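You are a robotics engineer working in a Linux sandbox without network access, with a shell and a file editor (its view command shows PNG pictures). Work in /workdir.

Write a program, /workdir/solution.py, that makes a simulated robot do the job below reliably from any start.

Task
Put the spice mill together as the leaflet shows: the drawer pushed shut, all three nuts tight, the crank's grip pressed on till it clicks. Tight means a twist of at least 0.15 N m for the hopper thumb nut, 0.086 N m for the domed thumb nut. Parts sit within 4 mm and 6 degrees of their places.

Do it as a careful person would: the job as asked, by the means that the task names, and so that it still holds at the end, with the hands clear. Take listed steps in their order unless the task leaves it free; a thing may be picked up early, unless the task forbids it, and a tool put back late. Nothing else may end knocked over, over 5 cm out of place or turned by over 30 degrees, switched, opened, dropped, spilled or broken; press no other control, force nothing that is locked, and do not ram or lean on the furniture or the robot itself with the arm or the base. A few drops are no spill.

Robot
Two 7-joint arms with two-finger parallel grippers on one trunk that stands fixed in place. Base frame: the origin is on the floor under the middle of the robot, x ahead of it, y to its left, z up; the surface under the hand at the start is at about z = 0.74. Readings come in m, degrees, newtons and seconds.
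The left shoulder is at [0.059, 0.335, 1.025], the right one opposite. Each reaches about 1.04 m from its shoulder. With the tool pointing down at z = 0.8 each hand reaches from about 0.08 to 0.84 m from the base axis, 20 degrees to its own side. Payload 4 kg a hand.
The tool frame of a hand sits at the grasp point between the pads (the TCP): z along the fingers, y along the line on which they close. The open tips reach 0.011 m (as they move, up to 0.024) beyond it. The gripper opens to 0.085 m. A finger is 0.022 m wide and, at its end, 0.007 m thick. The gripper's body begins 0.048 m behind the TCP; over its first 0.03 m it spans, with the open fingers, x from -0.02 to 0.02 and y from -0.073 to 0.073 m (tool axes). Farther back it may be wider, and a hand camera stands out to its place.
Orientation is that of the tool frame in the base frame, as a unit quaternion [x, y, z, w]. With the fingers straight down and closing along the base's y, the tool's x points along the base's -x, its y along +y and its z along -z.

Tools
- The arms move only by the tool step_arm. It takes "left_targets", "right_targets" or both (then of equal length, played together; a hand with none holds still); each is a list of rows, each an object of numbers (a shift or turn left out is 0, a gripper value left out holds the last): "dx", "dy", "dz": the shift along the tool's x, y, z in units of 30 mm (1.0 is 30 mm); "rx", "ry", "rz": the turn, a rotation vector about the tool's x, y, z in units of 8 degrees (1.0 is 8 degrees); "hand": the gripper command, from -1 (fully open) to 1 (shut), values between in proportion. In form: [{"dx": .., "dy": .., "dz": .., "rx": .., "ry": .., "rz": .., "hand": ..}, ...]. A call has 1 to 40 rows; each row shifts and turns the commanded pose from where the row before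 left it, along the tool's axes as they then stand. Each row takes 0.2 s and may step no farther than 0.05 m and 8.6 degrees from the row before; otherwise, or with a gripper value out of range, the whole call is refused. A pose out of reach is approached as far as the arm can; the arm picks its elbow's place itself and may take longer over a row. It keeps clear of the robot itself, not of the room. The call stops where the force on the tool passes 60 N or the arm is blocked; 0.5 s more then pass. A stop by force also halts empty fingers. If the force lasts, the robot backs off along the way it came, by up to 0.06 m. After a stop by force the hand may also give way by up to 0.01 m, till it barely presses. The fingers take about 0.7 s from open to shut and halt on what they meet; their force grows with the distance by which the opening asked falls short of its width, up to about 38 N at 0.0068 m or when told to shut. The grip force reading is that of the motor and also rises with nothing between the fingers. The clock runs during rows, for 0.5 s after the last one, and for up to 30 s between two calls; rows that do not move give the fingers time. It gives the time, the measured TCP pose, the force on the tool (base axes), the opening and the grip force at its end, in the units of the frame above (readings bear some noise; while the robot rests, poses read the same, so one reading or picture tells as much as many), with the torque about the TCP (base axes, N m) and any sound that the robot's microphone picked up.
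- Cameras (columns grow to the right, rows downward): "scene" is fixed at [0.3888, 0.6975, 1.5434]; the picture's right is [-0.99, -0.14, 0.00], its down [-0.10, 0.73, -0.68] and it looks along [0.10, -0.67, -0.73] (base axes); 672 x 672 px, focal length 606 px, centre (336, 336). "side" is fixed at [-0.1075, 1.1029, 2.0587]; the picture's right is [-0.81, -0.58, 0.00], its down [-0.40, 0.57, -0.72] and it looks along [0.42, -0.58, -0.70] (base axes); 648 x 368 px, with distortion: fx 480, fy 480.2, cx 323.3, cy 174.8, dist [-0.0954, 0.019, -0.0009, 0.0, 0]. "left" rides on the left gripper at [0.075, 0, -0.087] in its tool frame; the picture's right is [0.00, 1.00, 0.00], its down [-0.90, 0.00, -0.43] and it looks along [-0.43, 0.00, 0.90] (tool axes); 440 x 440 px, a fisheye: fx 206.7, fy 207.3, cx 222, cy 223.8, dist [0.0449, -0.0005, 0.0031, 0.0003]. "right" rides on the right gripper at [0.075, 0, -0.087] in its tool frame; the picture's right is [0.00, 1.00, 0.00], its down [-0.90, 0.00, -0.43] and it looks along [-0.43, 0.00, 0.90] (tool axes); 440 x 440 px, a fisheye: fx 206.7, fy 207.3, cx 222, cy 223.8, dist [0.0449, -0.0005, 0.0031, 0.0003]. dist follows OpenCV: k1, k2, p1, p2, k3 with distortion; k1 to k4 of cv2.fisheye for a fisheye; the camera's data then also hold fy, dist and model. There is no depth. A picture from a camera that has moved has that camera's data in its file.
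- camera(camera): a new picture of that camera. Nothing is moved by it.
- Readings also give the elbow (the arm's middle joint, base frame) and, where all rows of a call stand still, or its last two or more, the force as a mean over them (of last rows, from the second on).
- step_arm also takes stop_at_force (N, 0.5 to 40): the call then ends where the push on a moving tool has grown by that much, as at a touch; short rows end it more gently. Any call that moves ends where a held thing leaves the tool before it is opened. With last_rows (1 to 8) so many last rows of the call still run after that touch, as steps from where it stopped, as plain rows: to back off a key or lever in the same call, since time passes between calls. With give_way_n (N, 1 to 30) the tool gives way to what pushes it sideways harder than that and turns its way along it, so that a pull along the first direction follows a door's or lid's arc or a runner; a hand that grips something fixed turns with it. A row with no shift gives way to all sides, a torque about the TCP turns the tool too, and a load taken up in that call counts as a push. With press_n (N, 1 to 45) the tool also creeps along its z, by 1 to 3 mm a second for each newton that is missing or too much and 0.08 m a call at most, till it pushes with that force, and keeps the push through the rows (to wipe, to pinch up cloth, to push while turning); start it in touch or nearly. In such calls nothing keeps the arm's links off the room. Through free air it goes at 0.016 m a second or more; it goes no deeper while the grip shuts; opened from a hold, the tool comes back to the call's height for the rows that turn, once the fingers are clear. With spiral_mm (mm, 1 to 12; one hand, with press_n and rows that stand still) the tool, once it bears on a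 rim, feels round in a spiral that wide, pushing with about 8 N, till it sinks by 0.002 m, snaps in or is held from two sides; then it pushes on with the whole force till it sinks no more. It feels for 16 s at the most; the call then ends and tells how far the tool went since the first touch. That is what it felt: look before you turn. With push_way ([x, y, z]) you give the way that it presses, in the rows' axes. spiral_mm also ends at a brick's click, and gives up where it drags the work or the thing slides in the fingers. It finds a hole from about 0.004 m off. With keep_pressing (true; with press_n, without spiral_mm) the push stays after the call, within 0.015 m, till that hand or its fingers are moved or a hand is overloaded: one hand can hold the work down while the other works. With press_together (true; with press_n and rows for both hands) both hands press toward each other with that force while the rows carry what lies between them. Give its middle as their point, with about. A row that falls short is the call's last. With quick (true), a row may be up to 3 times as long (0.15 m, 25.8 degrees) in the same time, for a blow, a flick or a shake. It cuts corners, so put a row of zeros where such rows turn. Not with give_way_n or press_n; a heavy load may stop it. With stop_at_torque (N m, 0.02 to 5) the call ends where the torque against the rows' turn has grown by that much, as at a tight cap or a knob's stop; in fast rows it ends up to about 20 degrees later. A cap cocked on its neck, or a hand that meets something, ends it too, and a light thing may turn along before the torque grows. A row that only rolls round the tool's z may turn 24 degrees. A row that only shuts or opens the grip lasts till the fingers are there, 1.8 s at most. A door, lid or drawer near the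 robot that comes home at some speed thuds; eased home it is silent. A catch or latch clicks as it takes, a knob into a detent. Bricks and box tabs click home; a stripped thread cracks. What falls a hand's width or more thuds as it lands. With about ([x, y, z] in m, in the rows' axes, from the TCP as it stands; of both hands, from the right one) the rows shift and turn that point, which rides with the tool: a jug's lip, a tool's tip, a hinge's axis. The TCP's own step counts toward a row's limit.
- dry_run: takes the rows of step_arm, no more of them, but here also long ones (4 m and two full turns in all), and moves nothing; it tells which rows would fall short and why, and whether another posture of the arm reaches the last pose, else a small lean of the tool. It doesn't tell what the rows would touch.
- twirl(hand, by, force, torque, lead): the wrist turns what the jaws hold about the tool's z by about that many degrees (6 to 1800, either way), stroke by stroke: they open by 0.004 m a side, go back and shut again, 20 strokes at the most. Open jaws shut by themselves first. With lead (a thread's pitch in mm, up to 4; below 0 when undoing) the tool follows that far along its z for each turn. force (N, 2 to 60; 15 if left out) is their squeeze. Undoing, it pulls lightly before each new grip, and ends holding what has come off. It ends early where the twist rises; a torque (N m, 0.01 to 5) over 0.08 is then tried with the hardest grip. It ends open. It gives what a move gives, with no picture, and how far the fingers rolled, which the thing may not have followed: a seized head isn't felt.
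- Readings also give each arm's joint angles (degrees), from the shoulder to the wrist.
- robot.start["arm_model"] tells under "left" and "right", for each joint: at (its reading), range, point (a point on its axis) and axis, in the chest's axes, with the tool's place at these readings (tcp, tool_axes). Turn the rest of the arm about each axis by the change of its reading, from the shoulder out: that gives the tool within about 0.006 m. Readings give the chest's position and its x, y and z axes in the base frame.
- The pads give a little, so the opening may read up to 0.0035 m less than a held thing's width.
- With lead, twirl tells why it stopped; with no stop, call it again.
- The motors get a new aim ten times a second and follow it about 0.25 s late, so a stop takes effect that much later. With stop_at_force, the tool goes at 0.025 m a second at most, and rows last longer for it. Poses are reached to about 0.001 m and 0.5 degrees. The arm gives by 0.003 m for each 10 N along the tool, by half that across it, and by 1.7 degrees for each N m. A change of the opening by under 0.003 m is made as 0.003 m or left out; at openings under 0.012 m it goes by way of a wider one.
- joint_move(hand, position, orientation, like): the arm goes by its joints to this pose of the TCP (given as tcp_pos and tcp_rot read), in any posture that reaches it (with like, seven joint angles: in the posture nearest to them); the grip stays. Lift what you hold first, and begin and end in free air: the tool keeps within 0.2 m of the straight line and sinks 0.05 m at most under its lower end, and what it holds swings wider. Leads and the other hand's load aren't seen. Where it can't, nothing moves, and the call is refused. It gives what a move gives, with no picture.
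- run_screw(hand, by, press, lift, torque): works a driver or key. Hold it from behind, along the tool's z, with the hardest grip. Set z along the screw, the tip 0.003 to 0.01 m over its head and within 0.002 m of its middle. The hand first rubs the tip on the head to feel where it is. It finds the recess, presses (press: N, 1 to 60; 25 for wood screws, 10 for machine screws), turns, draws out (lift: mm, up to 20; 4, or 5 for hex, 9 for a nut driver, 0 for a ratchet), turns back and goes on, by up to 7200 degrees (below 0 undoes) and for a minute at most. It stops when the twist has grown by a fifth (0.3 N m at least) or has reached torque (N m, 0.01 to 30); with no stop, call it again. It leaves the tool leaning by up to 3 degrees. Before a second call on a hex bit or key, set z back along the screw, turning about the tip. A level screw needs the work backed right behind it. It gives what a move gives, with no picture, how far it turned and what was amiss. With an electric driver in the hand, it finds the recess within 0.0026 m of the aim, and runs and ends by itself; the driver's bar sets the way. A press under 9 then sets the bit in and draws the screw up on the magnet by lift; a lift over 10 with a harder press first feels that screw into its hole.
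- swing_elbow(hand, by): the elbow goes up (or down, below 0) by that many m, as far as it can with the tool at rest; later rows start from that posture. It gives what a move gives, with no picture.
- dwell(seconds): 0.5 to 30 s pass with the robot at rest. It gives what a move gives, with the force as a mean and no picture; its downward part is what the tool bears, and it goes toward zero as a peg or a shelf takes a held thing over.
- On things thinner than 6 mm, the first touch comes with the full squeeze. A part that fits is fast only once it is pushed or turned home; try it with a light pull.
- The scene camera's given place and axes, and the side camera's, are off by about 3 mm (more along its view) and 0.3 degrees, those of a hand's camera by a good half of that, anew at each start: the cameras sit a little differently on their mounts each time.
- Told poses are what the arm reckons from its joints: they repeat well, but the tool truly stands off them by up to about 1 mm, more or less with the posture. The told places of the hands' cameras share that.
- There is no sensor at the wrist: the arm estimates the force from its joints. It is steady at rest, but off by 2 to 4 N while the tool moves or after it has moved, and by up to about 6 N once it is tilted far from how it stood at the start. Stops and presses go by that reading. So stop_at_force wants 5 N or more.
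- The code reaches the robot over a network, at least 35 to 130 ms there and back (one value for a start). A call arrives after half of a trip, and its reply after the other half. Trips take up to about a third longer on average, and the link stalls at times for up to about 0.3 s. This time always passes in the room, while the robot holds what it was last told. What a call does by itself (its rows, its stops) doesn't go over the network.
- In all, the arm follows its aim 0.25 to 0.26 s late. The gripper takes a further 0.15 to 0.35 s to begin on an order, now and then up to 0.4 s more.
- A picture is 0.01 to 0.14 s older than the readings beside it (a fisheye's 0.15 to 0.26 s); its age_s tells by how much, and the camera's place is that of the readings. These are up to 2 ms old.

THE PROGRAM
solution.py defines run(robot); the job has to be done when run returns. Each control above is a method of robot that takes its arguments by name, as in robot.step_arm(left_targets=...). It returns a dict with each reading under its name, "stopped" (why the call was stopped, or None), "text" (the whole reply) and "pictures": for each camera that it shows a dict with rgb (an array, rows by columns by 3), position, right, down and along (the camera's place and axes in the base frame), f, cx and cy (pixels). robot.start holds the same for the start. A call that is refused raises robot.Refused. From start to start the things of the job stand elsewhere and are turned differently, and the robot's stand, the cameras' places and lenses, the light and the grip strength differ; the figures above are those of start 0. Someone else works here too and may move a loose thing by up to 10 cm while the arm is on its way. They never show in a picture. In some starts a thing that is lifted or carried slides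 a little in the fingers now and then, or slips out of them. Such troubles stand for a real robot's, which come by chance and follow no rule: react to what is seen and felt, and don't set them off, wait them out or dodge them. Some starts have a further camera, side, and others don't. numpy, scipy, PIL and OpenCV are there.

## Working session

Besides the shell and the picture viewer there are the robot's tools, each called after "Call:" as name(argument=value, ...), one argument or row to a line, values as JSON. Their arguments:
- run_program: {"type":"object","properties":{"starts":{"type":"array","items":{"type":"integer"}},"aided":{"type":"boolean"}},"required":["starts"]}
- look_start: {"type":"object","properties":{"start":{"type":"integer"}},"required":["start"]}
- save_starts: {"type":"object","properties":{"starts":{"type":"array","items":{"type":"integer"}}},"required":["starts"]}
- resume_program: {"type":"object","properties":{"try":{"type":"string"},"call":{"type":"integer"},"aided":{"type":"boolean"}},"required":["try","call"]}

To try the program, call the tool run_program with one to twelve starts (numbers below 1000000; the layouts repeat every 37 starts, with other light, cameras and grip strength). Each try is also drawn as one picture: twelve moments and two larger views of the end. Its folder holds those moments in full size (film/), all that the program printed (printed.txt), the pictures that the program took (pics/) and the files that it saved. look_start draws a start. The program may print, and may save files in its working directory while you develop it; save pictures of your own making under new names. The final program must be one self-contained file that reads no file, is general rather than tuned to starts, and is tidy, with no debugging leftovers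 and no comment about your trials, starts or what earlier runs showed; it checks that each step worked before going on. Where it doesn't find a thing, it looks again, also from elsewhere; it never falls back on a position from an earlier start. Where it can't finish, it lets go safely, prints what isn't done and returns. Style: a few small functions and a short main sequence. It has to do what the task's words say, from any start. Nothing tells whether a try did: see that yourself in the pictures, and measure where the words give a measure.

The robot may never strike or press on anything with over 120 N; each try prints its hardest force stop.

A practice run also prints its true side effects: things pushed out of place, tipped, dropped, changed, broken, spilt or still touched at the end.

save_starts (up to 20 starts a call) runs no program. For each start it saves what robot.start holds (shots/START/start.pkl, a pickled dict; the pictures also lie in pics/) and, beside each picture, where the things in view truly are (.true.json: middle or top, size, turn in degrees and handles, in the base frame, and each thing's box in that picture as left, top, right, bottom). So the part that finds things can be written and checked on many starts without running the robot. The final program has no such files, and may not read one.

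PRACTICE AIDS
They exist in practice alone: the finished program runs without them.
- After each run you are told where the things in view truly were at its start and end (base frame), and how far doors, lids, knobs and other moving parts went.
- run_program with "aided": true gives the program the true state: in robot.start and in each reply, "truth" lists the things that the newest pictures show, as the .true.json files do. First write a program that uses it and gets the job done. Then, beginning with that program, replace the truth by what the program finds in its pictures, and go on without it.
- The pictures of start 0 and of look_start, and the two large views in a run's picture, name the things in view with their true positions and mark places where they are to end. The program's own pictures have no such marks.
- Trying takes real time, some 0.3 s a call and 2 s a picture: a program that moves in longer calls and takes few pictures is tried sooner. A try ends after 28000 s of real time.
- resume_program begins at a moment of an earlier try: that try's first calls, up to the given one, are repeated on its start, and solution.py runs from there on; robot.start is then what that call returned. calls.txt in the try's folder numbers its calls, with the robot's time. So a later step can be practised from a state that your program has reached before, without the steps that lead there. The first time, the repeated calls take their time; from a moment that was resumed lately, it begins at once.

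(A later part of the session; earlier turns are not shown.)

```bash
cd /workdir; cat src/f_search.py src/g_plan.py
```

```text
# ---------------------------------------------------------------- finding things in pictures

ENOUGH_CREDIT = 0.46


def find_sheet(thing, guesses, views, span, step):
    """Finds the board or the leaflet within span of one of the guesses."""
    offsets, scored = grid(*[np.arange(-span, span + 1, step)] * 2), []
    for pose in guesses:
        scores = scan(thing.shape, pose, views, offsets)
        scored.append((scores.max(), shift(*offsets[scores.argmax()]) @ pose))
    scored.sort(key=lambda item: -item[0])
    poses = [fit(thing.shape, pose, views, [8, 8, 0.01, 0.01, 0.01, 2]) for _, pose in scored[:10]]
    thing.pose = max(poses, key=lambda pose: support(thing.shape, pose, views)[0])


def find_board(bench, views):
    middles = grid(np.arange(420, 750, 90), np.arange(-100, 300, 90)) + TABLE_TOP * Z
    find_sheet(bench.board, [shift(*p) @ turn(Z, yaw) for p in middles for yaw in range(-12, 13, 2)], views, 42, 7)


def find_leaflet(bench, views):
    guesses = [bench.board.pose @ shift(*p) @ turn(Z, yaw) @ turn(Y, 36)
               for p in grid((215, 275), range(-210, 160, 60)) for yaw in range(-14, 15, 2)]
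    find_sheet(bench.leaflet, guesses, views, 30, 5)


def colour_cast(bench, views):
    """The tint in which the views show the grey board."""
    points = apply(bench.board.pose, grid(range(-150, 151, 20), range(-280, 281, 20)) + 12 * Z)
    return np.median(np.concatenate([view.tints(points) for view in views]), 0)


def likeness(thing, tint):
    return np.exp(-np.sum(((tint - thing.tint) / (0.17, 0.25 + thing.tint[1] / 5)) ** 4, -1))


def likely_spots(bench, thing, views):
    """Where the views agree on the thing's colour or, for a grey thing, on a knot of edges; the best first."""
    xs, ys = np.arange(-260, 300, 4), np.arange(-500, 470, 4)
    points = apply(bench.board.pose, grid(xs, ys))
    points[:, 2] = np.minimum(bench.ground(points), BOARD_TOP) + thing.core[2]
    hiders = [(other.shape, other.pose) for other in bench.standing(thing) if other.radius > 30]
    total, count = 0, 0
    for view in views:
        index = view.index(view.project(points))
        sign = likeness(thing, view.tint) * (5 * view.knots if thing.radius < 30 else 1)
        weight = view.sees(points, hiders) * unit(view.eye - points)[:, 2] ** 2
        total, count = total + weight * np.log(sign[index] + 0.05), count + weight
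    signs = np.exp((total - 0.6) / (count + 0.2)) * (apply(inv(bench.leaflet.pose), points - thing.core)[:, 0] < 5)
    signs *= np.abs(points[:, 1]) < 500
    for other in bench.standing(thing):
        signs *= np.linalg.norm(points - apply(other.pose, other.core), axis=1) > 1.2 * other.radius
    signs *= bench.obstacles(thing, bench.board, bench.leaflet)[1].query(points, distance_upper_bound=20)[0] > 8
    signs = cv2.GaussianBlur(signs.reshape(len(xs), -1), (0, 0), thing.radius ** 1.3 / 20)
    peaks = np.flatnonzero((signs == ndimage.maximum_filter(signs, thing.radius // 2)) & (signs > 0.06))
    return points[peaks[np.argsort(-signs.flat[peaks])]][:7 if thing.tint is GREY else 4]


def ways_to_lie(bench, thing, spot):
    """The poses that the thing may have with its core at spot, also tipped over the board's edge."""
    local = apply(inv(bench.board.pose), spot)[:2]
    axis = np.argmax(np.abs(local) - (165, 300))
    hinge = np.cross(Z, bench.board.pose[:3, axis]) * np.sign(local[axis])
    at_edge = abs(abs(local[axis]) - (165, 300)[axis]) < thing.radius + 12
    step = np.clip(350 / np.abs(thing.shape.high).max(), 6, 20)
    for tip, tilt in itertools.product(np.array([0, 0.5, 1])[:3 if at_edge else 1] * min(30, 800 / thing.radius), thing.tilts):
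        for yaw in np.arange(0, 360 if tilt % 180 else thing.period or 1, step):
            yield shift(*spot) @ turn(hinge, tip) @ turn(Z, yaw) @ turn(Y, tilt) @ shift(*-thing.core)


def nearest_views(bench, thing, spot, views, count=4):
    points = spot + grid(*[(-thing.radius, 0, thing.radius)] * 2)
    hiders = bench.hiders(thing, shift(*spot))
    worth = [view.sees(points, hiders).mean() / np.linalg.norm(view.eye - spot) for view in views]
    return [views[k] for k in np.argsort(worth)[::-1][:count] if worth[k] > 0.4 * max(worth)]


def credit(bench, thing, pose, views):
    """How well edges and colour bear out that the thing has this pose."""
    hiders, body = bench.hiders(thing, pose), apply(pose, 0.85 * thing.shape.skin[::7] + 0.15 * thing.shape.middle)
    tints = np.concatenate([view.tints(body, hiders) for view in views])
    return support(thing.shape, pose, views, hiders)[0] * likeness(thing, np.median(tints, 0)) if len(tints) else 0


def match(bench, thing, spot, views, tries=5):
    """The pose of the thing near spot that the views bear out best, with its credit."""
    views, scored = nearest_views(bench, thing, spot, views), []
    if not views:
        return 0, None
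    offsets = grid(*[np.linspace(-1, 1, 13 if thing.radius > 30 else 9) * (5 + thing.radius / 3)] * 2)
    for pose in ways_to_lie(bench, thing, spot):
        points = apply(pose, thing.shape.edges[::len(thing.shape.edges) // 80 + 1, 0])
        offsets[:, 2] = np.max(bench.ground(points + offsets[:, None], -1.5) - points[:, 2], 1)
        scores = scan(thing.shape, pose, views[:3], offsets)
        scored.append((scores.max(), shift(*offsets[scores.argmax()]) @ pose))
    scored.sort(key=lambda item: -item[0])
    starts = [pose for _, pose in scored[:tries]]
    return best_fit(bench, thing, starts + [starts[0] @ turn(X, 1.5)], views, (3, 3, 2, 2, 1.5, 1.5))


def best_fit(bench, thing, starts, views, reaches):
    """The best of the fits from these starts, with its credit. What stands level on its foot or head stays level."""
    fits = []
    for pose in starts:
        level = abs(wrap(tilt_of(pose), 180)) < 1
        slack = [4, 4, 0.01, 0.01, 0.01, 4 if thing.period else 0.01] if level else [4, 4, 0.7, 2, 2, 5]
        pose = fit(thing.shape, pose, views, slack, bench.hiders(thing, pose), reaches)
        if not level and tilt_of(pose) < (2 if thing.period else 6):
            fits.append(best_fit(bench, thing, [bench.resting(thing, upright(pose))], views, reaches))
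        else:
            fits.append((credit(bench, thing, pose, views) + 0.04 * level, pose))
    return max(fits, key=lambda item: item[0])


def confirm(bench, thing, views):
    """Refines the pose of a thing that should be about where it was; tells whether it is there."""
    offsets = grid(*[np.arange(-24, 25, 2)] * 2)
    shifted = shift(*offsets[scan(thing.shape, thing.pose, views, offsets).argmax()]) @ thing.pose
    score, pose = best_fit(bench, thing, [thing.pose, shifted], views, (5, 4, 3, 2, 2, 1.5))
    if score > ENOUGH_CREDIT:
        bench.put(thing, pose)
    return score > ENOUGH_CREDIT


def search(bench, thing, spots, views):
    """Looks for a thing at the spots; gives those at which it may be, if it is not clearly at any."""
    found = sorted([(*match(bench, thing, spot, views), spot) for spot in spots], key=lambda item: -item[0])
    score, pose, _ = found[0] if found else (0, None, None)
    if thing is bench.case and pose is not None:
        score, pose = best_fit(bench, thing, [pose, pose @ turn(Z, 90)], nearest_views(bench, thing, pose[:3, 3], views), (3, 2, 1.5))
    bench.put(thing, pose if score > ENOUGH_CREDIT else None)
    return [spot for score, _, spot in found[:2] if thing.pose is None and score > ENOUGH_CREDIT / 2]


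# ---------------------------------------------------------------- planning

SPARE_OPENING = 14


def effort(arm, thing, tool, without=()):
    """How awkward it is for the arm to take or leave the thing with its hand at tool; inf where it cannot."""
    bench = arm.bench
    if not arm.chain.spans(tool) or not arm.chain.spans(shift(z=50) @ tool) or bench.headroom(tool, thing.width) < 0.7:
        return np.inf
    points = bench.obstacles(thing, bench.board, *bench.riders(thing), *without)[0]
    gap = min(hand_gap(shift(z=height) @ tool, thing.width + SPARE_OPENING, points) for height in (0, 25, 50))
    joints = arm.chain.solve(tool) if gap > 2.5 else None
    if joints is None or arm.chain.solve(shift(z=50) @ tool) is None:
        return np.inf
    return (joints[6] / 100) ** 2 + (joints[4] / 80) ** 2 + 12 / min(gap, 15) + max(0, 30 - joints[3]) / 15


def easiest(arm, thing, poses, hold, without=()):
    return min(((effort(arm, thing, pose @ hold, without), pose) for pose in poses), key=lambda item: item[0])


def plan_mounting(bench, thing, goals):
    """The arm, hold, pose (one that looks the same) and goal for taking an upright thing straight to a goal."""
    plans = []
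    for arm, hold in itertools.product(bench.arms, thing.top_holds()):
        first, pose = easiest(arm, thing, thing.alike(thing.pose), hold)
        second, goal = easiest(arm, thing, goals, hold, [bench.case, *bench.riders(bench.case)])
        blind = thing.name == "drawer" and hold[1, 0] > 0
        plans.append((first + 2 * second + 4 * blind, arm, hold, pose, goal))
    cost, *plan = min(plans, key=lambda item: item[0])
    return plan if cost < np.inf else None


def in_the_way(site, points, margin=0):
    """Which points lie where the case stands, and which where the drawer is brought up to it."""
    x, y, _ = apply(inv(site), points).T
    return np.maximum(abs(x), abs(y)) < 76 + margin, (abs(x) < 60 + margin) & (y < -60) & (y > -215 - margin)


def free_spots(bench, thing):
    """Places on the board to set a thing down; first those that are roomy, near and in reach of both arms."""
    spots = apply(bench.board.pose, grid(range(-140, 141, 14), range(-275, 276, 14)) + 12 * Z)
    free = bench.obstacles(thing, bench.board)[1].query(spots + 10 * Z)[0] - thing.radius
    edge = cloud(((bench.board.shape, tuple(bench.board.pose.ravel())),))[1].query(spots)[0] - thing.radius
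    stretch = np.max([arm.chain.stretch(spots + (WRIST + 60) * Z) for arm in bench.arms], 0)
    cost = (np.maximum(0, stretch - 660) / 25 + np.maximum(0, 60 - free) / 10 + np.maximum(0, 30 - edge) / 10
            + np.linalg.norm(spots - thing.pose[:3, 3], axis=1) / 300)
    usable = (free > 15) & (edge > 10)
    if bench.site is not None:
        usable &= ~np.any(in_the_way(bench.site, spots, thing.radius + 10), 0)
    return spots[usable][np.argsort(cost[usable])]


def resting_place(arm, thing, hold, tilt, spots):
    """A pose at this tilt, on the first of the spots that suits, in which the arm can leave the thing; or None."""
    bench = arm.bench
    for spot in spots:
        poses = [bench.resting(thing, shift(*spot) @ turn(Z, yaw) @ turn(Y, tilt) @ shift(*-thing.shape.middle))
                 for yaw in range(0, 360, 20)]
        poses = [pose for pose in poses if arm.chain.spans(pose @ hold) and bench.room(thing, pose) > 10
                 and (bench.site is None or not np.any(in_the_way(bench.site, apply(pose, thing.shape.skin))))]
        poses = [pose for pose in poses if tilt == 0 or any(  # it has to be stood up from there
            effort(other, thing, pose @ leaning) < np.inf for other in bench.arms for leaning in thing.hold(np.mean(thing.band), 45))]
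        cost, pose = easiest(arm, thing, poses, hold) if poses else (np.inf, None)
        if cost < np.inf:
            return pose
    return None


def plan_move(bench, thing):
    """The arm, hold, pose and goal for taking a thing to a free spot: upright if that can be done, else on its side."""
    spots, holds = free_spots(bench, thing), list(thing.all_holds())
    for tilt in thing.tilts[:2]:
        rest, options = bench.resting(thing, bench.board.pose @ turn(Y, tilt)), []
        for hold, length in holds:
            leaning = 180 - tilt_of(rest @ hold)
            if leaning < 62 and bench.headroom(rest @ hold, thing.width) > 0.7:
                for pose in thing.alike(thing.pose):
                    tool = pose @ hold
                    if tilt_of(tool) > 118 and abs(tool[2, 1]) < (0.15 if tilt_of(thing.pose) > 40 else 0.5):
                        options.append(((leaning / 30) ** 2 + ((180 - tilt_of(tool)) / 30) ** 2 + 30 / length, hold, pose))
        plans = []
        for (cost, hold, pose), arm in itertools.product(sorted(options, key=lambda item: item[0]), bench.arms):
            cost += effort(arm, thing, pose @ hold)
            if cost < np.inf:
                plans.append((cost, arm, hold, pose))
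            if len(plans) == 60:
                break
        for some, count in ((spots[:12:4], 20), (spots[12::8], 8)):
            for _, arm, hold, pose in sorted(plans, key=lambda item: item[0])[:count]:
                goal = resting_place(arm, thing, hold, tilt, some)
                if goal is not None:
                    return arm, hold, pose, goal
    raise Trouble(f"there is no way to take hold of the {thing.name}")


def plan_site(bench):
    """Where the case is to stand so that the hands reach it and the drawer can go in; and the parts in the way."""
    case, drawer, options = bench.case, bench.things["drawer"], []
    skins = {thing: apply(thing.pose, thing.shape.skin[::5]) for thing in bench.standing(case)}
    skins[bench.board] = skins[bench.board][skins[bench.board][:, 2] > BOARD_TOP + 1]
    marks = np.array([[0, 0, 190], [STUD, STUD, 130], [-STUD, -STUD, 130], [0, -185, 100]]) + WRIST * Z
    for site in [case.pose] + [bench.board.pose @ shift(x, y, 12) @ turn(Z, yaw) for x, y, _ in
                               grid(range(-90, 91, 15), range(-210, 211, 15)) for yaw in range(0, 360, 15)]:
        stretch = np.array([arm.chain.stretch(apply(site, marks)) for arm in bench.arms])
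        reached, moved = (stretch > 330) & (stretch < 715), site is not case.pose
        if not reached.any(0).all() or np.any(np.abs(apply(inv(bench.board.pose), site[:3, 3])[:2]) > (115, 250)):
            continue
        blockers = []
        for thing, skin in skins.items():
            under, before = in_the_way(site, skin, 40 * (thing is bench.leaflet))
            if (under.any() and (moved or thing is bench.leaflet)) or (before.any() and thing is not drawer):
                blockers.append(thing)
        if bench.board not in blockers and bench.leaflet not in blockers:
            cost = sum(1 + thing.radius / 40 for thing in blockers) + (~reached).sum(0) @ [2.5, 0.2, 0.2, 0.3]
            cost += moved * (1.5 + np.linalg.norm(site[:3, 3] - case.pose[:3, 3]) / 200 + abs(rotvec(site @ inv(case.pose))[2]) / 300)
            options.append((cost + max(0, stretch[:, 0].max() - 660) / 100, site, blockers))
    for _, site, blockers in sorted(options, key=lambda item: item[0]):
        if site is case.pose or plan_mounting(bench, case, [site]):
            return site, blockers
    raise Trouble("there is no room for the case")
```

```bash
cd /workdir; cat src/h_skills.py
```

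```text
# ---------------------------------------------------------------- looking round

def take_turn(arm, opening):
    if not arm.partner.busy:
        arm.partner.park()
    arm.set_fingers(opening)


def tour(arm, spots):
    """The views from above the spots."""
    take_turn(arm, FULL_OPENING)
    views, lowest = [], arm.bench.obstacles(arm.bench.leaflet)[0][:, 2].max() + 50
    for x, y, z in spots:
        goal = shift(x, y, max(z, lowest)) @ turn(Z, 90 * arm.side) @ DOWN @ shift(-75)
        goal[1, 3] = np.clip(goal[1, 3], -430, 430)
        nearer = (shift(-back) @ goal for back in range(0, 400, 15))
        arm.go(next((pose for pose in nearer if arm.chain.solve(pose) is not None), goal))
        views.append(arm.look())
    return views


def tour_board(arm, aside=0):
    spots = [(x + aside, (y + aside) * arm.side - 10, 165) for x, y in ((-85, 275), (125, 275), (125, 90), (-85, 90))]
    return tour(arm, apply(arm.bench.board.pose, spots))


def find_furniture(bench, aside):
    """Finds the board and the leaflet, tunes the cameras, and gives the close views of the board."""
    views = {arm: [] for arm in bench.arms}
    for arm in bench.arms:
        arm.set_fingers(FULL_OPENING)
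        views[arm].append(arm.look())
    for arm in bench.arms:
        arm.settle(arm.home, arm.chain.solve(arm.home))
    for arm in bench.arms:
        views[arm] += tour(arm, [(540 + aside, 80 + 110 * arm.side, 1050)])
    find_board(bench, sum(views.values(), []))
    for arm in bench.arms:
        views[arm] += tour_board(arm, aside)
        arm.calibrate(views[arm])
        cast = colour_cast(bench, views[arm])
        arm.cast += cast
        for view in views[arm]:
            view.tint -= cast
    bench.board.pose = fit(bench.board.shape, bench.board.pose, sum(views.values(), []), [8, 8, 0.01, 0.01, 0.01, 2])
    find_leaflet(bench, sum(views.values(), []))
    return [view for some in views.values() for view in some[1:]]


def peek(bench, target, eyes):
    """A view of target from one of the eye points, the earlier ones preferred; None if no hand gets there."""
    options = []
    for (rank, eye), arm, yaw in itertools.product(enumerate(eyes), bench.arms, range(0, 360, 30)):
        tool = shift(*eye) @ turn(Z, yaw) @ DOWN @ shift(*-CAMERA_MOUNT[:3, 3])
        askew = np.degrees(np.arccos(unit(target - eye) @ (tool @ CAMERA_MOUNT)[:3, 2]))
        if askew < 40 and arm.chain.spans(tool):
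            options.append((rank + askew / 20 + 0.5 * (arm.aim is arm.home), arm, tool))
    for _, arm, tool in sorted(options, key=lambda item: item[0]):
        if bench.clearance(tool, FULL_OPENING) > 22 and arm.chain.solve(tool) is not None:
            take_turn(arm, FULL_OPENING)
            arm.go(tool)
            return arm.look()
    return None


def peek_round(bench, spot):
    """Close views of a spot from up to three sides."""
    views = [peek(bench, spot, [spot + apply(turn(Z, side + aside), (far, 0, high))
                                for far, high in ((70, 130), (110, 170)) for aside in (0, 30, -30)])
             for side in (90, 180, 270)]
    return [view for view in views if view]


def survey(bench, aside=0):
    """Looks the table over from spots shifted by aside: is all where it was, and where is what is missing?"""
    if bench.leaflet.pose is None:
        views = find_furniture(bench, aside)
    else:
        views = [view for arm in bench.arms for view in tour_board(arm, aside)]
    loose, before = [thing for thing in (bench.case, *bench.parts) if thing.seat is None], bench.case.pose
    for thing in loose:
        if thing.pose is not None and not confirm(bench, thing, nearest_views(bench, thing, thing.pose[:3, 3], views)):
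            bench.put(thing, None)
    doubts = [(thing, spot) for thing in loose if thing.pose is None
              for spot in search(bench, thing, likely_spots(bench, thing, views), views)]
    if before is not None:  # from above, the open side of the case looks like the side across from it
        found = before if bench.case.pose is None else bench.case.pose
        bench.put(bench.case, found if found[:3, 0] @ before[:3, 0] > 0 else found @ turn(Z, 180))
    for thing, spot in doubts:
        if thing.pose is None:
            search(bench, thing, [spot], peek_round(bench, spot))


# ---------------------------------------------------------------- taking and leaving things

PECKS = [(0, 0)] + [(radius * np.cos(angle), radius * np.sin(angle))
                    for radius, count in ((0.9, 4), (1.8, 8)) for angle in np.arange(count) * 2 * np.pi / count]


def sight(arm, thing, views=()):
    """Looks at a thing from where the hand is, to learn just where it stands."""
    views = [*views, arm.look()]
    if arm.held:
        refit(arm, views[-1])
    if not confirm(arm.bench, thing, views):
        raise Trouble(f"the {thing.name} is not where it was")
    return views


def refit(arm, view):
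    """Corrects how the load sits in the hand."""
    thing = arm.held
    slack = [1, 0.3, 0.3, 2, 2, 0.5] if thing.radius > 30 else [1, 0.3, 0.3, 0.3, 2, 0.3]
    pose = fit(thing.shape, view.tool @ arm.in_hand, [view], slack, (), (3, 2, 2, 1.5), view.tool[:3, :3])
    arm.in_hand = inv(view.tool) @ pose
    arm.check_load()


def come_down(arm, thing, hold):
    """Brings the open hand round a thing, by sight."""
    take_turn(arm, thing.width + SPARE_OPENING)
    arm.go(shift(z=50) @ thing.pose @ hold)
    before, views = thing.pose, sight(arm, thing)
    if np.linalg.norm(thing.pose[:3, 3] - before[:3, 3]) > 6 and effort(arm, thing, thing.pose @ hold) == np.inf:
        raise Trouble(f"the {thing.name} has moved")
    arm.line(shift(z=22) @ thing.pose @ hold, 12)
    sight(arm, thing, views)
    if not arm.line(thing.pose @ hold, 5, stop_at_force=7):
        raise Trouble(f"the fingers met something at the {thing.name}")
    arm.settle(thing.pose @ hold)


def pick(arm, thing, hold, pose):
    arm.bench.put(thing, pose)
    come_down(arm, thing, hold)
    arm.set_fingers(0)
    if not max(2, thing.width - 5) < arm.opening < thing.width + 3:
        raise Trouble(f"the fingers did not close on the {thing.name}")
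    arm.held, arm.in_hand = thing, inv(arm.pose) @ thing.pose
    arm.in_hand[1, 3] = inv(hold)[1, 3]
    arm.rise(15, 5)
    refit(arm, arm.look())


def put_down(arm, goal):
    """Leaves the load at goal and looks how it has come to stand."""
    bench, thing = arm.bench, arm.held
    arm.go(shift(z=14) @ goal @ inv(arm.in_hand), 12)
    refit(arm, arm.look())
    arm.line(shift(z=5) @ goal @ inv(arm.in_hand), 5)
    arm.line(shift(z=-1) @ goal @ inv(arm.in_hand), 2, stop_at_force=5)
    arm.release()
    arm.withdraw()
    bench.put(thing, goal)
    sight(arm, thing)


def set_aside(bench, thing):
    arm, hold, pose, goal = plan_move(bench, thing)
    pick(arm, thing, hold, pose)
    put_down(arm, goal)


def fetch(bench, thing, seats):
    """Picks a part up for one of its seats, after standing it up within reach if need be; gives the arm and the seat."""
    for _ in range(5):
        if thing.pose is None or bench.case.pose is None:
            raise Trouble(f"the {'case' if bench.case.pose is None else thing.name} was not found")
        plan = tilt_of(thing.pose) < 2.5 and plan_mounting(bench, thing, [bench.case.pose @ seat for seat in seats])
        if plan:
            arm, hold, pose, goal = plan
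            pick(arm, thing, hold, pose)
            return arm, inv(bench.case.pose) @ goal
        set_aside(bench, thing)
    raise Trouble(f"the {thing.name} could not be made ready")


def lower(arm, seat, start):
    """Lets the load down on its seat in the case, feeling for the way from start mm over it on."""
    case = arm.bench.case

    def over(x, y, z):
        return case.pose @ shift(x, y, z) @ seat @ inv(arm.in_hand)

    arm.go(over(0, 0, start + 30), 12)
    sight(arm, case)
    arm.line(over(0, 0, start + 5), 10)
    height, misses = start + 1, 0
    while misses < len(PECKS):
        sight(arm, case)
        arm.settle(over(*PECKS[misses], height + 2))
        arm.line(over(*PECKS[misses], -2), 2, stop_at_force=5)
        reached = (inv(case.pose @ seat) @ arm.load)[2, 3]
        if reached < 2.5:
            return
        height, misses = reached, 0 if reached < height - 5 else misses + 1
        arm.rise(3)
    arm.rise(start + 10 - height, 5)
    raise Trouble(f"the {arm.held.name} did not go down on its seat")


def leave(arm, seat):
    """Lets go of a mounted part and looks that it stays on its seat."""
    bench, thing = arm.bench, arm.held
    arm.release()
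    thing.seat = seat
    arm.rise(50, 10)
    if credit(bench, thing, bench.case.pose @ seat, sight(arm, bench.case)) < 0:
        thing.seat = thing.pose = None
        raise Trouble(f"the {thing.name} is not on its seat")


def mount(bench, name, seats, start):
    thing = bench.things[name]
    if thing.seat is None:
        arm, seat = fetch(bench, thing, seats)
        lower(arm, seat, start)
        leave(arm, seat)


def let_go(bench):
    """Frees both hands: a load is set down, fingers are opened and drawn back."""
    for arm in bench.arms:
        if arm.held:
            arm.rise(30, 10)
            thing = arm.held
            spots = free_spots(bench, thing)[::4]
            goals = (resting_place(arm, thing, inv(arm.in_hand), tilt, spots[:15]) for tilt in thing.tilts)
            put_down(arm, next((goal for goal in goals if goal is not None), bench.resting(thing, thing.pose)))
        elif arm.aim is not arm.home:
            arm.set_fingers(min(FULL_OPENING, arm.opening + 8))
            arm.withdraw()
```

```bash
cd /workdir; cat src/i_steps.py; cat tools/harness.py
```

```text
# ---------------------------------------------------------------- the steps of the leaflet

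FRONT, SHUT = np.array([0, -58.5, 30]), shift(0, -6, FLOOR)
NUT_SEAT, DOME_SEAT, THREAD = DECK + 4, DECK + 74, 5.5


def all_round(seat):
    return [seat @ turn(Z, angle) for angle in range(0, 360, 15)]


def view_front(bench, pose, sideways):
    """A view of the side of the case that is its front if it has this pose; None if no hand gets there."""
    eyes = [FRONT + (x, -out, up) for out, up in ((130, 125), (110, 150), (160, 165), (80, 150), (110, 200)) for x in sideways]
    return peek(bench, apply(pose, FRONT), apply(pose, eyes))


def openness(view, pose):
    """How much darker the middle of the front is than the ends of the walls beside it."""
    def shade(xs):
        points = apply(pose, [(x, FRONT[1], z) for x in xs for z in range(14, 36, 2)])
        return np.log(np.median(view.image[view.index(view.project(points))][:, 0]) + 5)
    return max(shade(side * np.arange(50, 57)) - shade(side * np.arange(38, 45)) for side in (-1, 1))


def find_front(bench):
    case, signs = bench.case, []
    for spin in (0, 180):
        view = view_front(bench, case.pose @ turn(Z, spin), (0, 40, -40, 80, -80))
        signs.append(openness(view, case.pose @ turn(Z, spin)) if view and confirm(bench, case, [view]) else None)
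    if signs == [None, None]:
        raise Trouble("the sides of the case could not be seen")
    bench.put(case, case.pose @ turn(Z, 180 * np.argmax([0.2 if sign is None else sign for sign in signs])))


def place_case(bench):
    """Sees to it that the case stands in reach, with room before its open side."""
    if bench.case.pose is None:
        raise Trouble("the case was not found")
    find_front(bench)
    for _ in range(10):
        bench.site, blockers = plan_site(bench)
        if blockers:
            set_aside(bench, blockers[0])
        elif bench.site is bench.case.pose:
            return
        else:
            arm, hold, pose, goal = plan_mounting(bench, bench.case, [bench.site])
            pick(arm, bench.case, hold, pose)
            put_down(arm, goal)
    raise Trouble("no room could be made before the case")


def insert_drawer(bench):
    case, drawer = bench.case, bench.things["drawer"]
    if bench.site is None or np.abs(case.pose - bench.site).max() > 20:
        place_case(bench)
    arm, _ = fetch(bench, drawer, [shift(0, -130, FLOOR)])

    def at(y, x=0.0, z=0.0):
        return case.pose @ shift(x, y, FLOOR + 1.2 + z) @ inv(arm.in_hand)

    arm.go(at(-135), 8)
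    for x, z in PECKS[:5]:
        for _ in range(2):
            sight(arm, case)
            arm.settle(at(-127, x, z))
        free = arm.line(at(-108, x, z), 3, stop_at_force=6)
        sight(arm, case)
        if free and (inv(case.pose) @ arm.load)[1, 3] > -110:
            break
        arm.line(at(-132), 5)
    else:
        raise Trouble("the drawer did not go into the case")
    for y in (-85, -48):
        arm.line(at(y), 4, stop_at_force=8)
        sight(arm, case)
    drawer.seat = inv(case.pose) @ arm.load
    arm.release()
    arm.rise(60, 10)
    bench.site = None


def drawer_out(bench):
    """Looks how far the drawer stands out of the case."""
    case, drawer = bench.case, bench.things["drawer"]
    view = view_front(bench, case.pose, (80, -80, 40, -40, 0))
    if view is None or not confirm(bench, case, [view]):
        raise Trouble("the front of the case could not be seen")
    hiders = bench.hiders(drawer, case.pose)
    out = max(np.arange(-1, 80), key=lambda y: support(drawer.shape, case.pose @ shift(y=-y) @ SHUT, [view], hiders)[0])
    drawer.seat = shift(y=-out) @ SHUT
    bench.put(case, case.pose)
    return out


def shut_drawer(bench):
    """Pushes the knob with the edge of the shut fingers till the drawer is seen to be home."""
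    def pusher(out, side):
        return (bench.case.pose @ shift(0, -76 - out, 29) @ turn(X, 20) @ turn(Z, 90 * side) @ DOWN @ shift(11 * side, 0, -18))

    for _ in range(4):
        out = drawer_out(bench)
        if out < 2:
            return
        ways = [(arm, side) for side in (1, -1) for arm in sorted(bench.arms, key=lambda arm: arm.aim is arm.home)
                if bench.clearance(pusher(out + 12, side), 0) > 3
                and all(arm.chain.solve(pusher(y, side)) is not None for y in (out + 12, -3))]
        if not ways:
            break
        arm, side = ways[0]
        take_turn(arm, 0)
        arm.go(pusher(out + 12, side), 10)
        arm.line(pusher(-3, side), 4, stop_at_force=8)
        arm.line(pusher(25, side), 10)
        bench.things["drawer"].seat = SHUT
        bench.put(bench.case, bench.case.pose)
    raise Trouble("the drawer is not shut")


def tighten(arm, nut, seat, torque):
    """Runs a nut down its thread to its seat, till it takes the torque."""
    hold = nut.top_holds()[0]
    _, pose = easiest(arm, nut, nut.alike(nut.pose), hold)
    nut.pose = pose
    come_down(arm, nut, hold)
    arm.set_fingers(nut.width - 3)
    arm.follow([arm.aim @ turn(Z, 6 * k) for k in range(6)], press_n=4)
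    if not any(arm.twirl(720, torque) for _ in range(7)):
        raise Trouble(f"the {nut.name} did not get tight")
    for _ in range(3):
        before = arm.aim
        if arm.twirl(120, torque) and abs(rotvec(inv(before) @ arm.aim)[2]) < 15:
            break
    nut.seat = seat
    arm.rise(50, 10)


def fit_nut(bench, name, side):
    nut, seat = bench.things[name], shift(side * STUD, side * STUD, NUT_SEAT)
    mount(bench, name, all_round(shift(z=THREAD) @ seat), STUD_TOP - NUT_SEAT - THREAD)
    arm = min(bench.arms, key=lambda arm: easiest(arm, nut, nut.alike(nut.pose), nut.top_holds()[0])[0] + (arm.aim is arm.home))
    tighten(arm, nut, seat, 0.2)


def plan_steadying(bench, crank):
    """The arm and pose for keeping the crank's end between the fingers while the other hand is on the nut, with a cost."""
    tool = crank @ shift(CRANK_PIN) @ turn(Y, 60) @ turn(Z, 180) @ DOWN @ shift(z=8 - tip_reach(22))
    points = bench.obstacles(*bench.riders(bench.case))[0]
    for arm in sorted(bench.arms, key=lambda arm: -arm.side * crank[1, 0]):
        joints = [arm.chain.solve(tool @ shift(z=-back)) for back in (0, 35)]
        if (all(angles is not None for angles in joints) and hand_gap(tool @ shift(z=-35), 40, points) > 15
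                and arm.partner.chain.spans(shift(*crank[:3, 3] + 90 * Z) @ DOWN)):
            return abs(joints[0][4]) / 100 + abs(joints[0][6]) / 200 - arm.side * crank[1, 0], arm, tool
    return np.inf, None, None


def square_spindle(bench, seat):
    """Pinches the spindle's square and turns it to suit the crank's seat; learns just where the spindle stands."""
    case, spindle = bench.case, bench.things["spindle"]
    hold = shift(z=64 + tip_reach(7)) @ DOWN
    _, arm, yaw = min(((abs(joints[6]) + 50 * (arm.aim is arm.home), arm, yaw) for arm in bench.arms
                       for yaw in heading(seat[:3, 0]) + np.arange(0, 360, 90)
                       if (joints := arm.chain.solve(shift(z=30) @ spindle.pose @ turn(Z, yaw - heading(spindle.seat[:3, 0])) @ hold)) is not None),
                      key=lambda item: item[0], default=(0, None, 0))
    if arm is None:
        raise Trouble("no hand reaches the spindle")

    def pinch(spin, up=0):
        return case.pose @ shift(*spindle.seat[:3, 3] + up * Z) @ turn(Z, yaw + spin) @ hold

    take_turn(arm, 18)
    arm.go(pinch(0, 25))
    reseat(bench, spindle, sight(arm, case))
    arm.line(pinch(0), 5, stop_at_force=6)
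    for spin in (0, 45, 22, -22):
        arm.line(pinch(spin))
        arm.set_fingers(0)
        arm.follow([arm.aim] * 3)
        if arm.opening < 7.9:
            break
        arm.set_fingers(18)
    arm.line(pinch(0))
    arm.set_fingers(18)
    arm.rise(25)
    spindle.seat = shift(*spindle.seat[:3, 3]) @ turn(Z, yaw)
    reseat(bench, spindle, sight(arm, case))


def reseat(bench, part, views):
    """Learns from the views just how a mounted part sits in the case."""
    pose = fit(part.shape, part.pose, views, [2, 2, 0.01, 0.01, 0.01, 3 if part.period else 0.01],
               bench.hiders(part, part.pose), (3, 2, 2, 1.5))
    part.pose, part.seat = pose, inv(bench.case.pose) @ pose


def fit_crank(bench):
    """The crank points to a corner of the case if it can, so that pressing on its end will not tip the mill."""
    seat = min((shift(z=DECK + CRANK_SEAT) @ turn(Z, yaw) for yaw in range(0, 360, 15)),
               key=lambda seat: plan_steadying(bench, bench.case.pose @ seat)[0] + abs(wrap(heading(seat[:3, 0]) - 45, 90)) / 10)
    square_spindle(bench, seat)
    mount(bench, "crank", [shift(*bench.things["spindle"].seat[:2, 3]) @ seat], 23)


def read_crank(bench):
    """Looks where the crank points."""
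    case, crank = bench.case, bench.things["crank"]
    end = apply(crank.pose, 50 * X)
    view = peek(bench, end, [apply(crank.pose, (x, y, z)) for z in (165, 200) for x, y in ((60, 70), (60, -70), (130, 0), (-20, 0))])
    if view is None or not confirm(bench, case, [view]):
        raise Trouble("the crank could not be seen")
    crank.pose = max((crank.pose @ turn(Z, yaw) for yaw in range(0, 360, 3)), key=lambda pose: support(crank.shape, pose, [view])[0])
    reseat(bench, crank, [view])


def fit_dome(bench):
    """Screws the domed nut on while the other hand keeps the crank, and with it the spindle, from turning."""
    dome, seat = bench.things["domed nut"], shift(*bench.things["spindle"].seat[:2, 3], DOME_SEAT)
    mount(bench, dome.name, all_round(shift(z=THREAD) @ seat), 6.5)
    read_crank(bench)
    _, arm, tool = plan_steadying(bench, bench.things["crank"].pose)
    if arm is None:
        raise Trouble("no hand reaches the crank's end")
    take_turn(arm, 40)
    arm.go(tool @ shift(z=-35))
    if not arm.line(tool, 6, stop_at_force=7):
        raise Trouble("the fingers met the crank")
    arm.set_fingers(22)
    arm.busy = True
    try:
        tighten(arm.partner, dome, seat, 0.15)
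    finally:
        arm.busy = False
    arm.partner.park()
    arm.set_fingers(40)
    arm.withdraw()


def fit_grip(bench):
    crank = bench.things["crank"]
    read_crank(bench)
    mount(bench, "grip", all_round(crank.seat @ shift(CRANK_PIN, 0, 7)), 12.5)


STEPS = {
    "stand the case in reach": place_case,
    "slide the drawer in": insert_drawer,
    "push the drawer shut": shut_drawer,
    "set the grinding ring in": lambda bench: mount(bench, "ring", all_round(shift(z=DECK)), 6),
    "set the spindle in": lambda bench: mount(bench, "spindle", all_round(shift(z=DECK)), 16),
    "set the hopper on": lambda bench: mount(bench, "hopper", [shift(z=DECK) @ turn(Z, yaw) for yaw in (45, 225)], 46),
    "tighten the first hopper nut": lambda bench: fit_nut(bench, "first nut", 1),
    "tighten the second hopper nut": lambda bench: fit_nut(bench, "second nut", -1),
    "set the crank on": fit_crank,
    "tighten the domed nut": fit_dome,
    "press the grip on": fit_grip,
    "see that the drawer is still shut": shut_drawer,
}


def attempt(robot, bench, step):
    """Does a step; after a trouble it frees the hands, looks the table over anew and tries again."""
    for count in range(6):
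        try:
            if count:
                let_go(bench)
            if count or bench.leaflet.pose is None:
                survey(bench, (0, 25, -25)[count % 3])
            step(bench)
            return True
        except (Trouble, robot.Refused) as trouble:
            print("Trouble:", trouble)
    return False


def stand_clear(bench):
    let_go(bench)
    for arm in bench.arms:
        arm.park()


def run(robot):
    bench, left = Bench(robot), list(STEPS)
    while left and attempt(robot, bench, STEPS[left[0]]):
        left.pop(0)
    attempt(robot, bench, stand_clear)
    print("Not done: " + "; ".join(left) if left else "The spice mill is put together.")


# ================================================================ practice harness
import sys, pickle, base64, time, traceback
np.set_printoptions(precision=1, suppress=True, linewidth=200)
NAMES = {'case': 'mill case', 'drawer': 'mill drawer', 'ring': 'grinding ring', 'spindle': 'mill spindle', 'hopper': 'hopper',
         'crank': 'mill crank', 'first nut': 'hopper thumb nut', 'second nut': 'hopper thumb nut', 'domed nut': 'domed thumb nut',
         'grip': 'crank grip', 'board': 'grey work board', 'leaflet': 'leaflet'}
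class Proxy:
    def __init__(s, robot):
        s._r, s.n, s.start, s.Refused, s.t = robot, 0, dict(robot.start), robot.Refused, 0
        s.truth = robot.start.get('truth'); s.calls = open('calllog.txt', 'w', buffering=1)
    def __getattr__(s, k):
        f = getattr(s._r, k)
        def call(**kw):
            s.n += 1
            try: r = f(**kw)
            except s.Refused as e:
                s.calls.write(f'{s.n} {k} REFUSED {e}\n'); raise
            s.t = r.get('time', s.t); s.last = r
            if r.get('truth'): s.truth = r['truth']
            h = kw.get('hand') or kw.get('camera') or ('left' if 'left_targets' in kw else 'right')
            o = {a: (len(b) if isinstance(b, list) and a.endswith('targets') else b) for a, b in kw.items() if a not in ('position', 'orientation', 'like')}
            if k == 'dry_run': s.calls.write(f'{s.n} dry {r["text"][:200]!r}\n')
            elif h + '_tcp_pos' in r:
                s.calls.write(f'{s.n} {s.t} {k} {o} p={np.array(r[h+"_tcp_pos"])*1000} w={r[h+"_grip_width"]*1000:.1f} F={r[h+"_ft_force"]} T={r[h+"_wrist_torque"]} j={np.round(r[h+"_joint angles"]).astype(int)} {r["stopped"] or ""} {[(a, r[a]) for a in r if not a.startswith(("left_", "right_", "chest", "text", "pictures", "truth", "time", "stopped", "left j", "right j"))] or ""}\n')
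            return r
        return call
_look = Arm.look
VIEWS = []
def look(self):
    v = _look(self); p = self.robot.last['pictures'][self.name]; v.n = self.robot.n
    ok, jpg = cv2.imencode('.png', p['rgb'])
    pickle.dump(dict(pic={k: x for k, x in p.items() if k != 'rgb'}, png=jpg, tool=v.tool, mount=self.mount, opening=self.opening, hand=self.name,
                     poses={k: t.pose for k, t in self.bench.things.items()}, held=self.held and self.held.name, in_hand=self.in_hand, truth=self.robot.last.get('truth')),
                open(f'v{v.n:04d}.pkl', 'wb'))
    return v
Arm.look = look
def P(pose):
    return 'None' if pose is None else f'{pose[:3,3]} yaw {heading(pose[:3,0]):.1f} tilt {tilt_of(pose):.1f}' + (f' to {heading(pose[:3,2]):.0f}' if tilt_of(pose) > 0.3 else '')
def say(*a): print(f'[{ROBOT.n} {ROBOT.t:.0f}s]', *a, flush=True)
def ckpt(bench, tag, left):
    d = dict(n=ROBOT.n, start={k: ROBOT.start[k] for k in ('arm_model', 'chest axes', 'chest position')}, left=left, site=bench.site,
             things={k: {a: b for a, b in vars(t).items() if a in ('pose', 'seat')} for k, t in bench.things.items()},
             arms={a.name: dict(aim=None if a.aim is a.home else a.aim, mount=a.mount, cast=a.cast, held=a.held and a.held.name, in_hand=a.in_hand) for a in bench.arms})
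    pickle.dump(d, open(f'ck_{tag}.pkl', 'wb')); say('checkpoint', tag)
def truth_list():
    return [t for t in ROBOT.truth or [] if abs(t['centre'][1]) < 0.5]
def true_of(t, pose=None):
    c = apply(t.pose if pose is None else pose, t.shape.middle); m = [x for x in truth_list() if x['name'] == NAMES[t.name]]
    return min(m, key=lambda x: np.linalg.norm(np.array(x['centre']) * 1000 - c)) if m else None
def err(t):
    x = t.pose is not None and true_of(t)
    if not x: return ''
    return f"err {apply(t.pose, t.shape.middle) - np.array(x['centre']) * 1000} tilt {x['tilt']}" + (f" dyaw {wrap(heading(t.pose[:3, 0]) - x['yaw'], t.period):.1f}" if t.period else f" yaw {x['yaw']}")
def wrapped(name):
    def deco(g):
        f = globals()[name]; globals()[name] = lambda *a, **k: g(f, *a, **k)
    return deco
LAST = {}
@wrapped('best_fit')
def _(f, *a):
    r = f(*a); LAST['score'] = r[0]; return r
@wrapped('confirm')
def _(f, bench, thing, views):
    old = thing.pose; r = f(bench, thing, views)
    say('confirm', thing.name, '%.2f' % LAST['score'], 'moved', thing.pose[:3, 3] - old[:3, 3], '%.1f' % np.linalg.norm(rotvec(thing.pose @ inv(old))), err(thing), '' if r else 'FAILED'); return r
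@wrapped('search')
def _(f, bench, thing, spots, views):
    r = f(bench, thing, spots, views)
    say('search', thing.name, P(thing.pose), '' if thing.pose is None else '%.2f' % credit(bench, thing, thing.pose, nearest_views(bench, thing, thing.pose[:3, 3], views)), err(thing), r or ''); return r
@wrapped('refit')
def _(f, arm, view):
    old, t = arm.in_hand, arm.held; f(arm, view)
    say('in hand', t.name, arm.in_hand[:3, 3] - old[:3, 3], rotvec(arm.in_hand @ inv(old)), 'support %.2f %d' % support(t.shape, view.tool @ arm.in_hand, [view]), 'w %.1f' % arm.opening, err(t))
@wrapped('reseat')
def _(f, bench, part, views):
    f(bench, part, views); say('reseat', part.name, P(part.seat), 'support %.2f %d' % support(part.shape, part.pose, views, bench.hiders(part, part.pose)), err(part))
@wrapped('openness')
def _(f, *a):
    r = f(*a); say('openness %.2f' % r); return r
@wrapped('drawer_out')
def _(f, bench):
    r = f(bench); say('drawer out', r, err(bench.things['drawer'])); return r
@wrapped('leave')
def _(f, arm, seat):
    t, b = arm.held, arm.bench; say('leave', t.name, 'at', P(inv(b.case.pose @ seat) @ arm.load)); f(arm, seat)
    say('left', t.name, 'credit %.2f' % credit(b, t, t.pose, [LAST['view']]), err(t))
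@wrapped('sight')
def _(f, *a):
    r = f(*a); LAST['view'] = r[-1]; return r
@wrapped('plan_site')
def _(f, bench):
    t0 = time.process_time(); r = f(bench); say('plan_site', 'stay' if r[0] is bench.case.pose else P(r[0]), [t.name for t in r[1]], '%.0fs' % (time.process_time() - t0)); return r
@wrapped('plan_move')
def _(f, bench, thing):
    t0 = time.process_time(); r = f(bench, thing); a, h, p, g = r
    say('plan_move', thing.name, a.name, 'from', P(p), 'to', P(g), 'leans %.0f %.0f' % (180 - tilt_of(p @ h), 180 - tilt_of(g @ h)), '%.0fs' % (time.process_time() - t0)); return r
@wrapped('pick')
def _(f, arm, thing, hold, pose):
    say('pick', thing.name, arm.name, P(pose)); f(arm, thing, hold, pose)
def traced(step):
    def call(*a):
        try: return step(*a)
        except (Trouble, ROBOT.Refused) as e:
            say('TROUBLE', e, [f.name for f in traceback.extract_tb(e.__traceback__) if f.name not in ('_', '<lambda>', 'call')]); raise
    return call
let_go, survey = traced(let_go), traced(survey)
def begin(robot):
    global ROBOT
    sys.stdout = open('log.txt', 'w', buffering=1)
    ROBOT = Proxy(robot)
    d = CKPT and pickle.loads(base64.b64decode(CKPT))
    if d: ROBOT.start.update(d['start']); ROBOT.n = d['n']
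    bench = Bench(ROBOT); left = list(STEPS)
    if d:
        left, bench.site = d['left'], d['site']
        for k, v in d['things'].items(): vars(bench.things[k]).update(v)
        for a in bench.arms:
            vars(a).update(d['arms'][a.name]); a.held = a.held and bench.things[a.held]
            if a.aim is None: a.aim = a.home
    return bench, left
def steps(bench, left, until=None):
    while left and left[0] != until:
        say('STEP', left[0])
        if not attempt(ROBOT, bench, traced(STEPS[left[0]])): say('GAVE UP', left[0]); return False
        left.pop(0); ckpt(bench, '%02d' % (len(STEPS) - len(left)), left)
    return True
def run(robot):
    bench, left = begin(robot)
    try: main(bench, left)
    except Exception: say('CRASH'); traceback.print_exc(file=sys.stdout)
    say('END')
```

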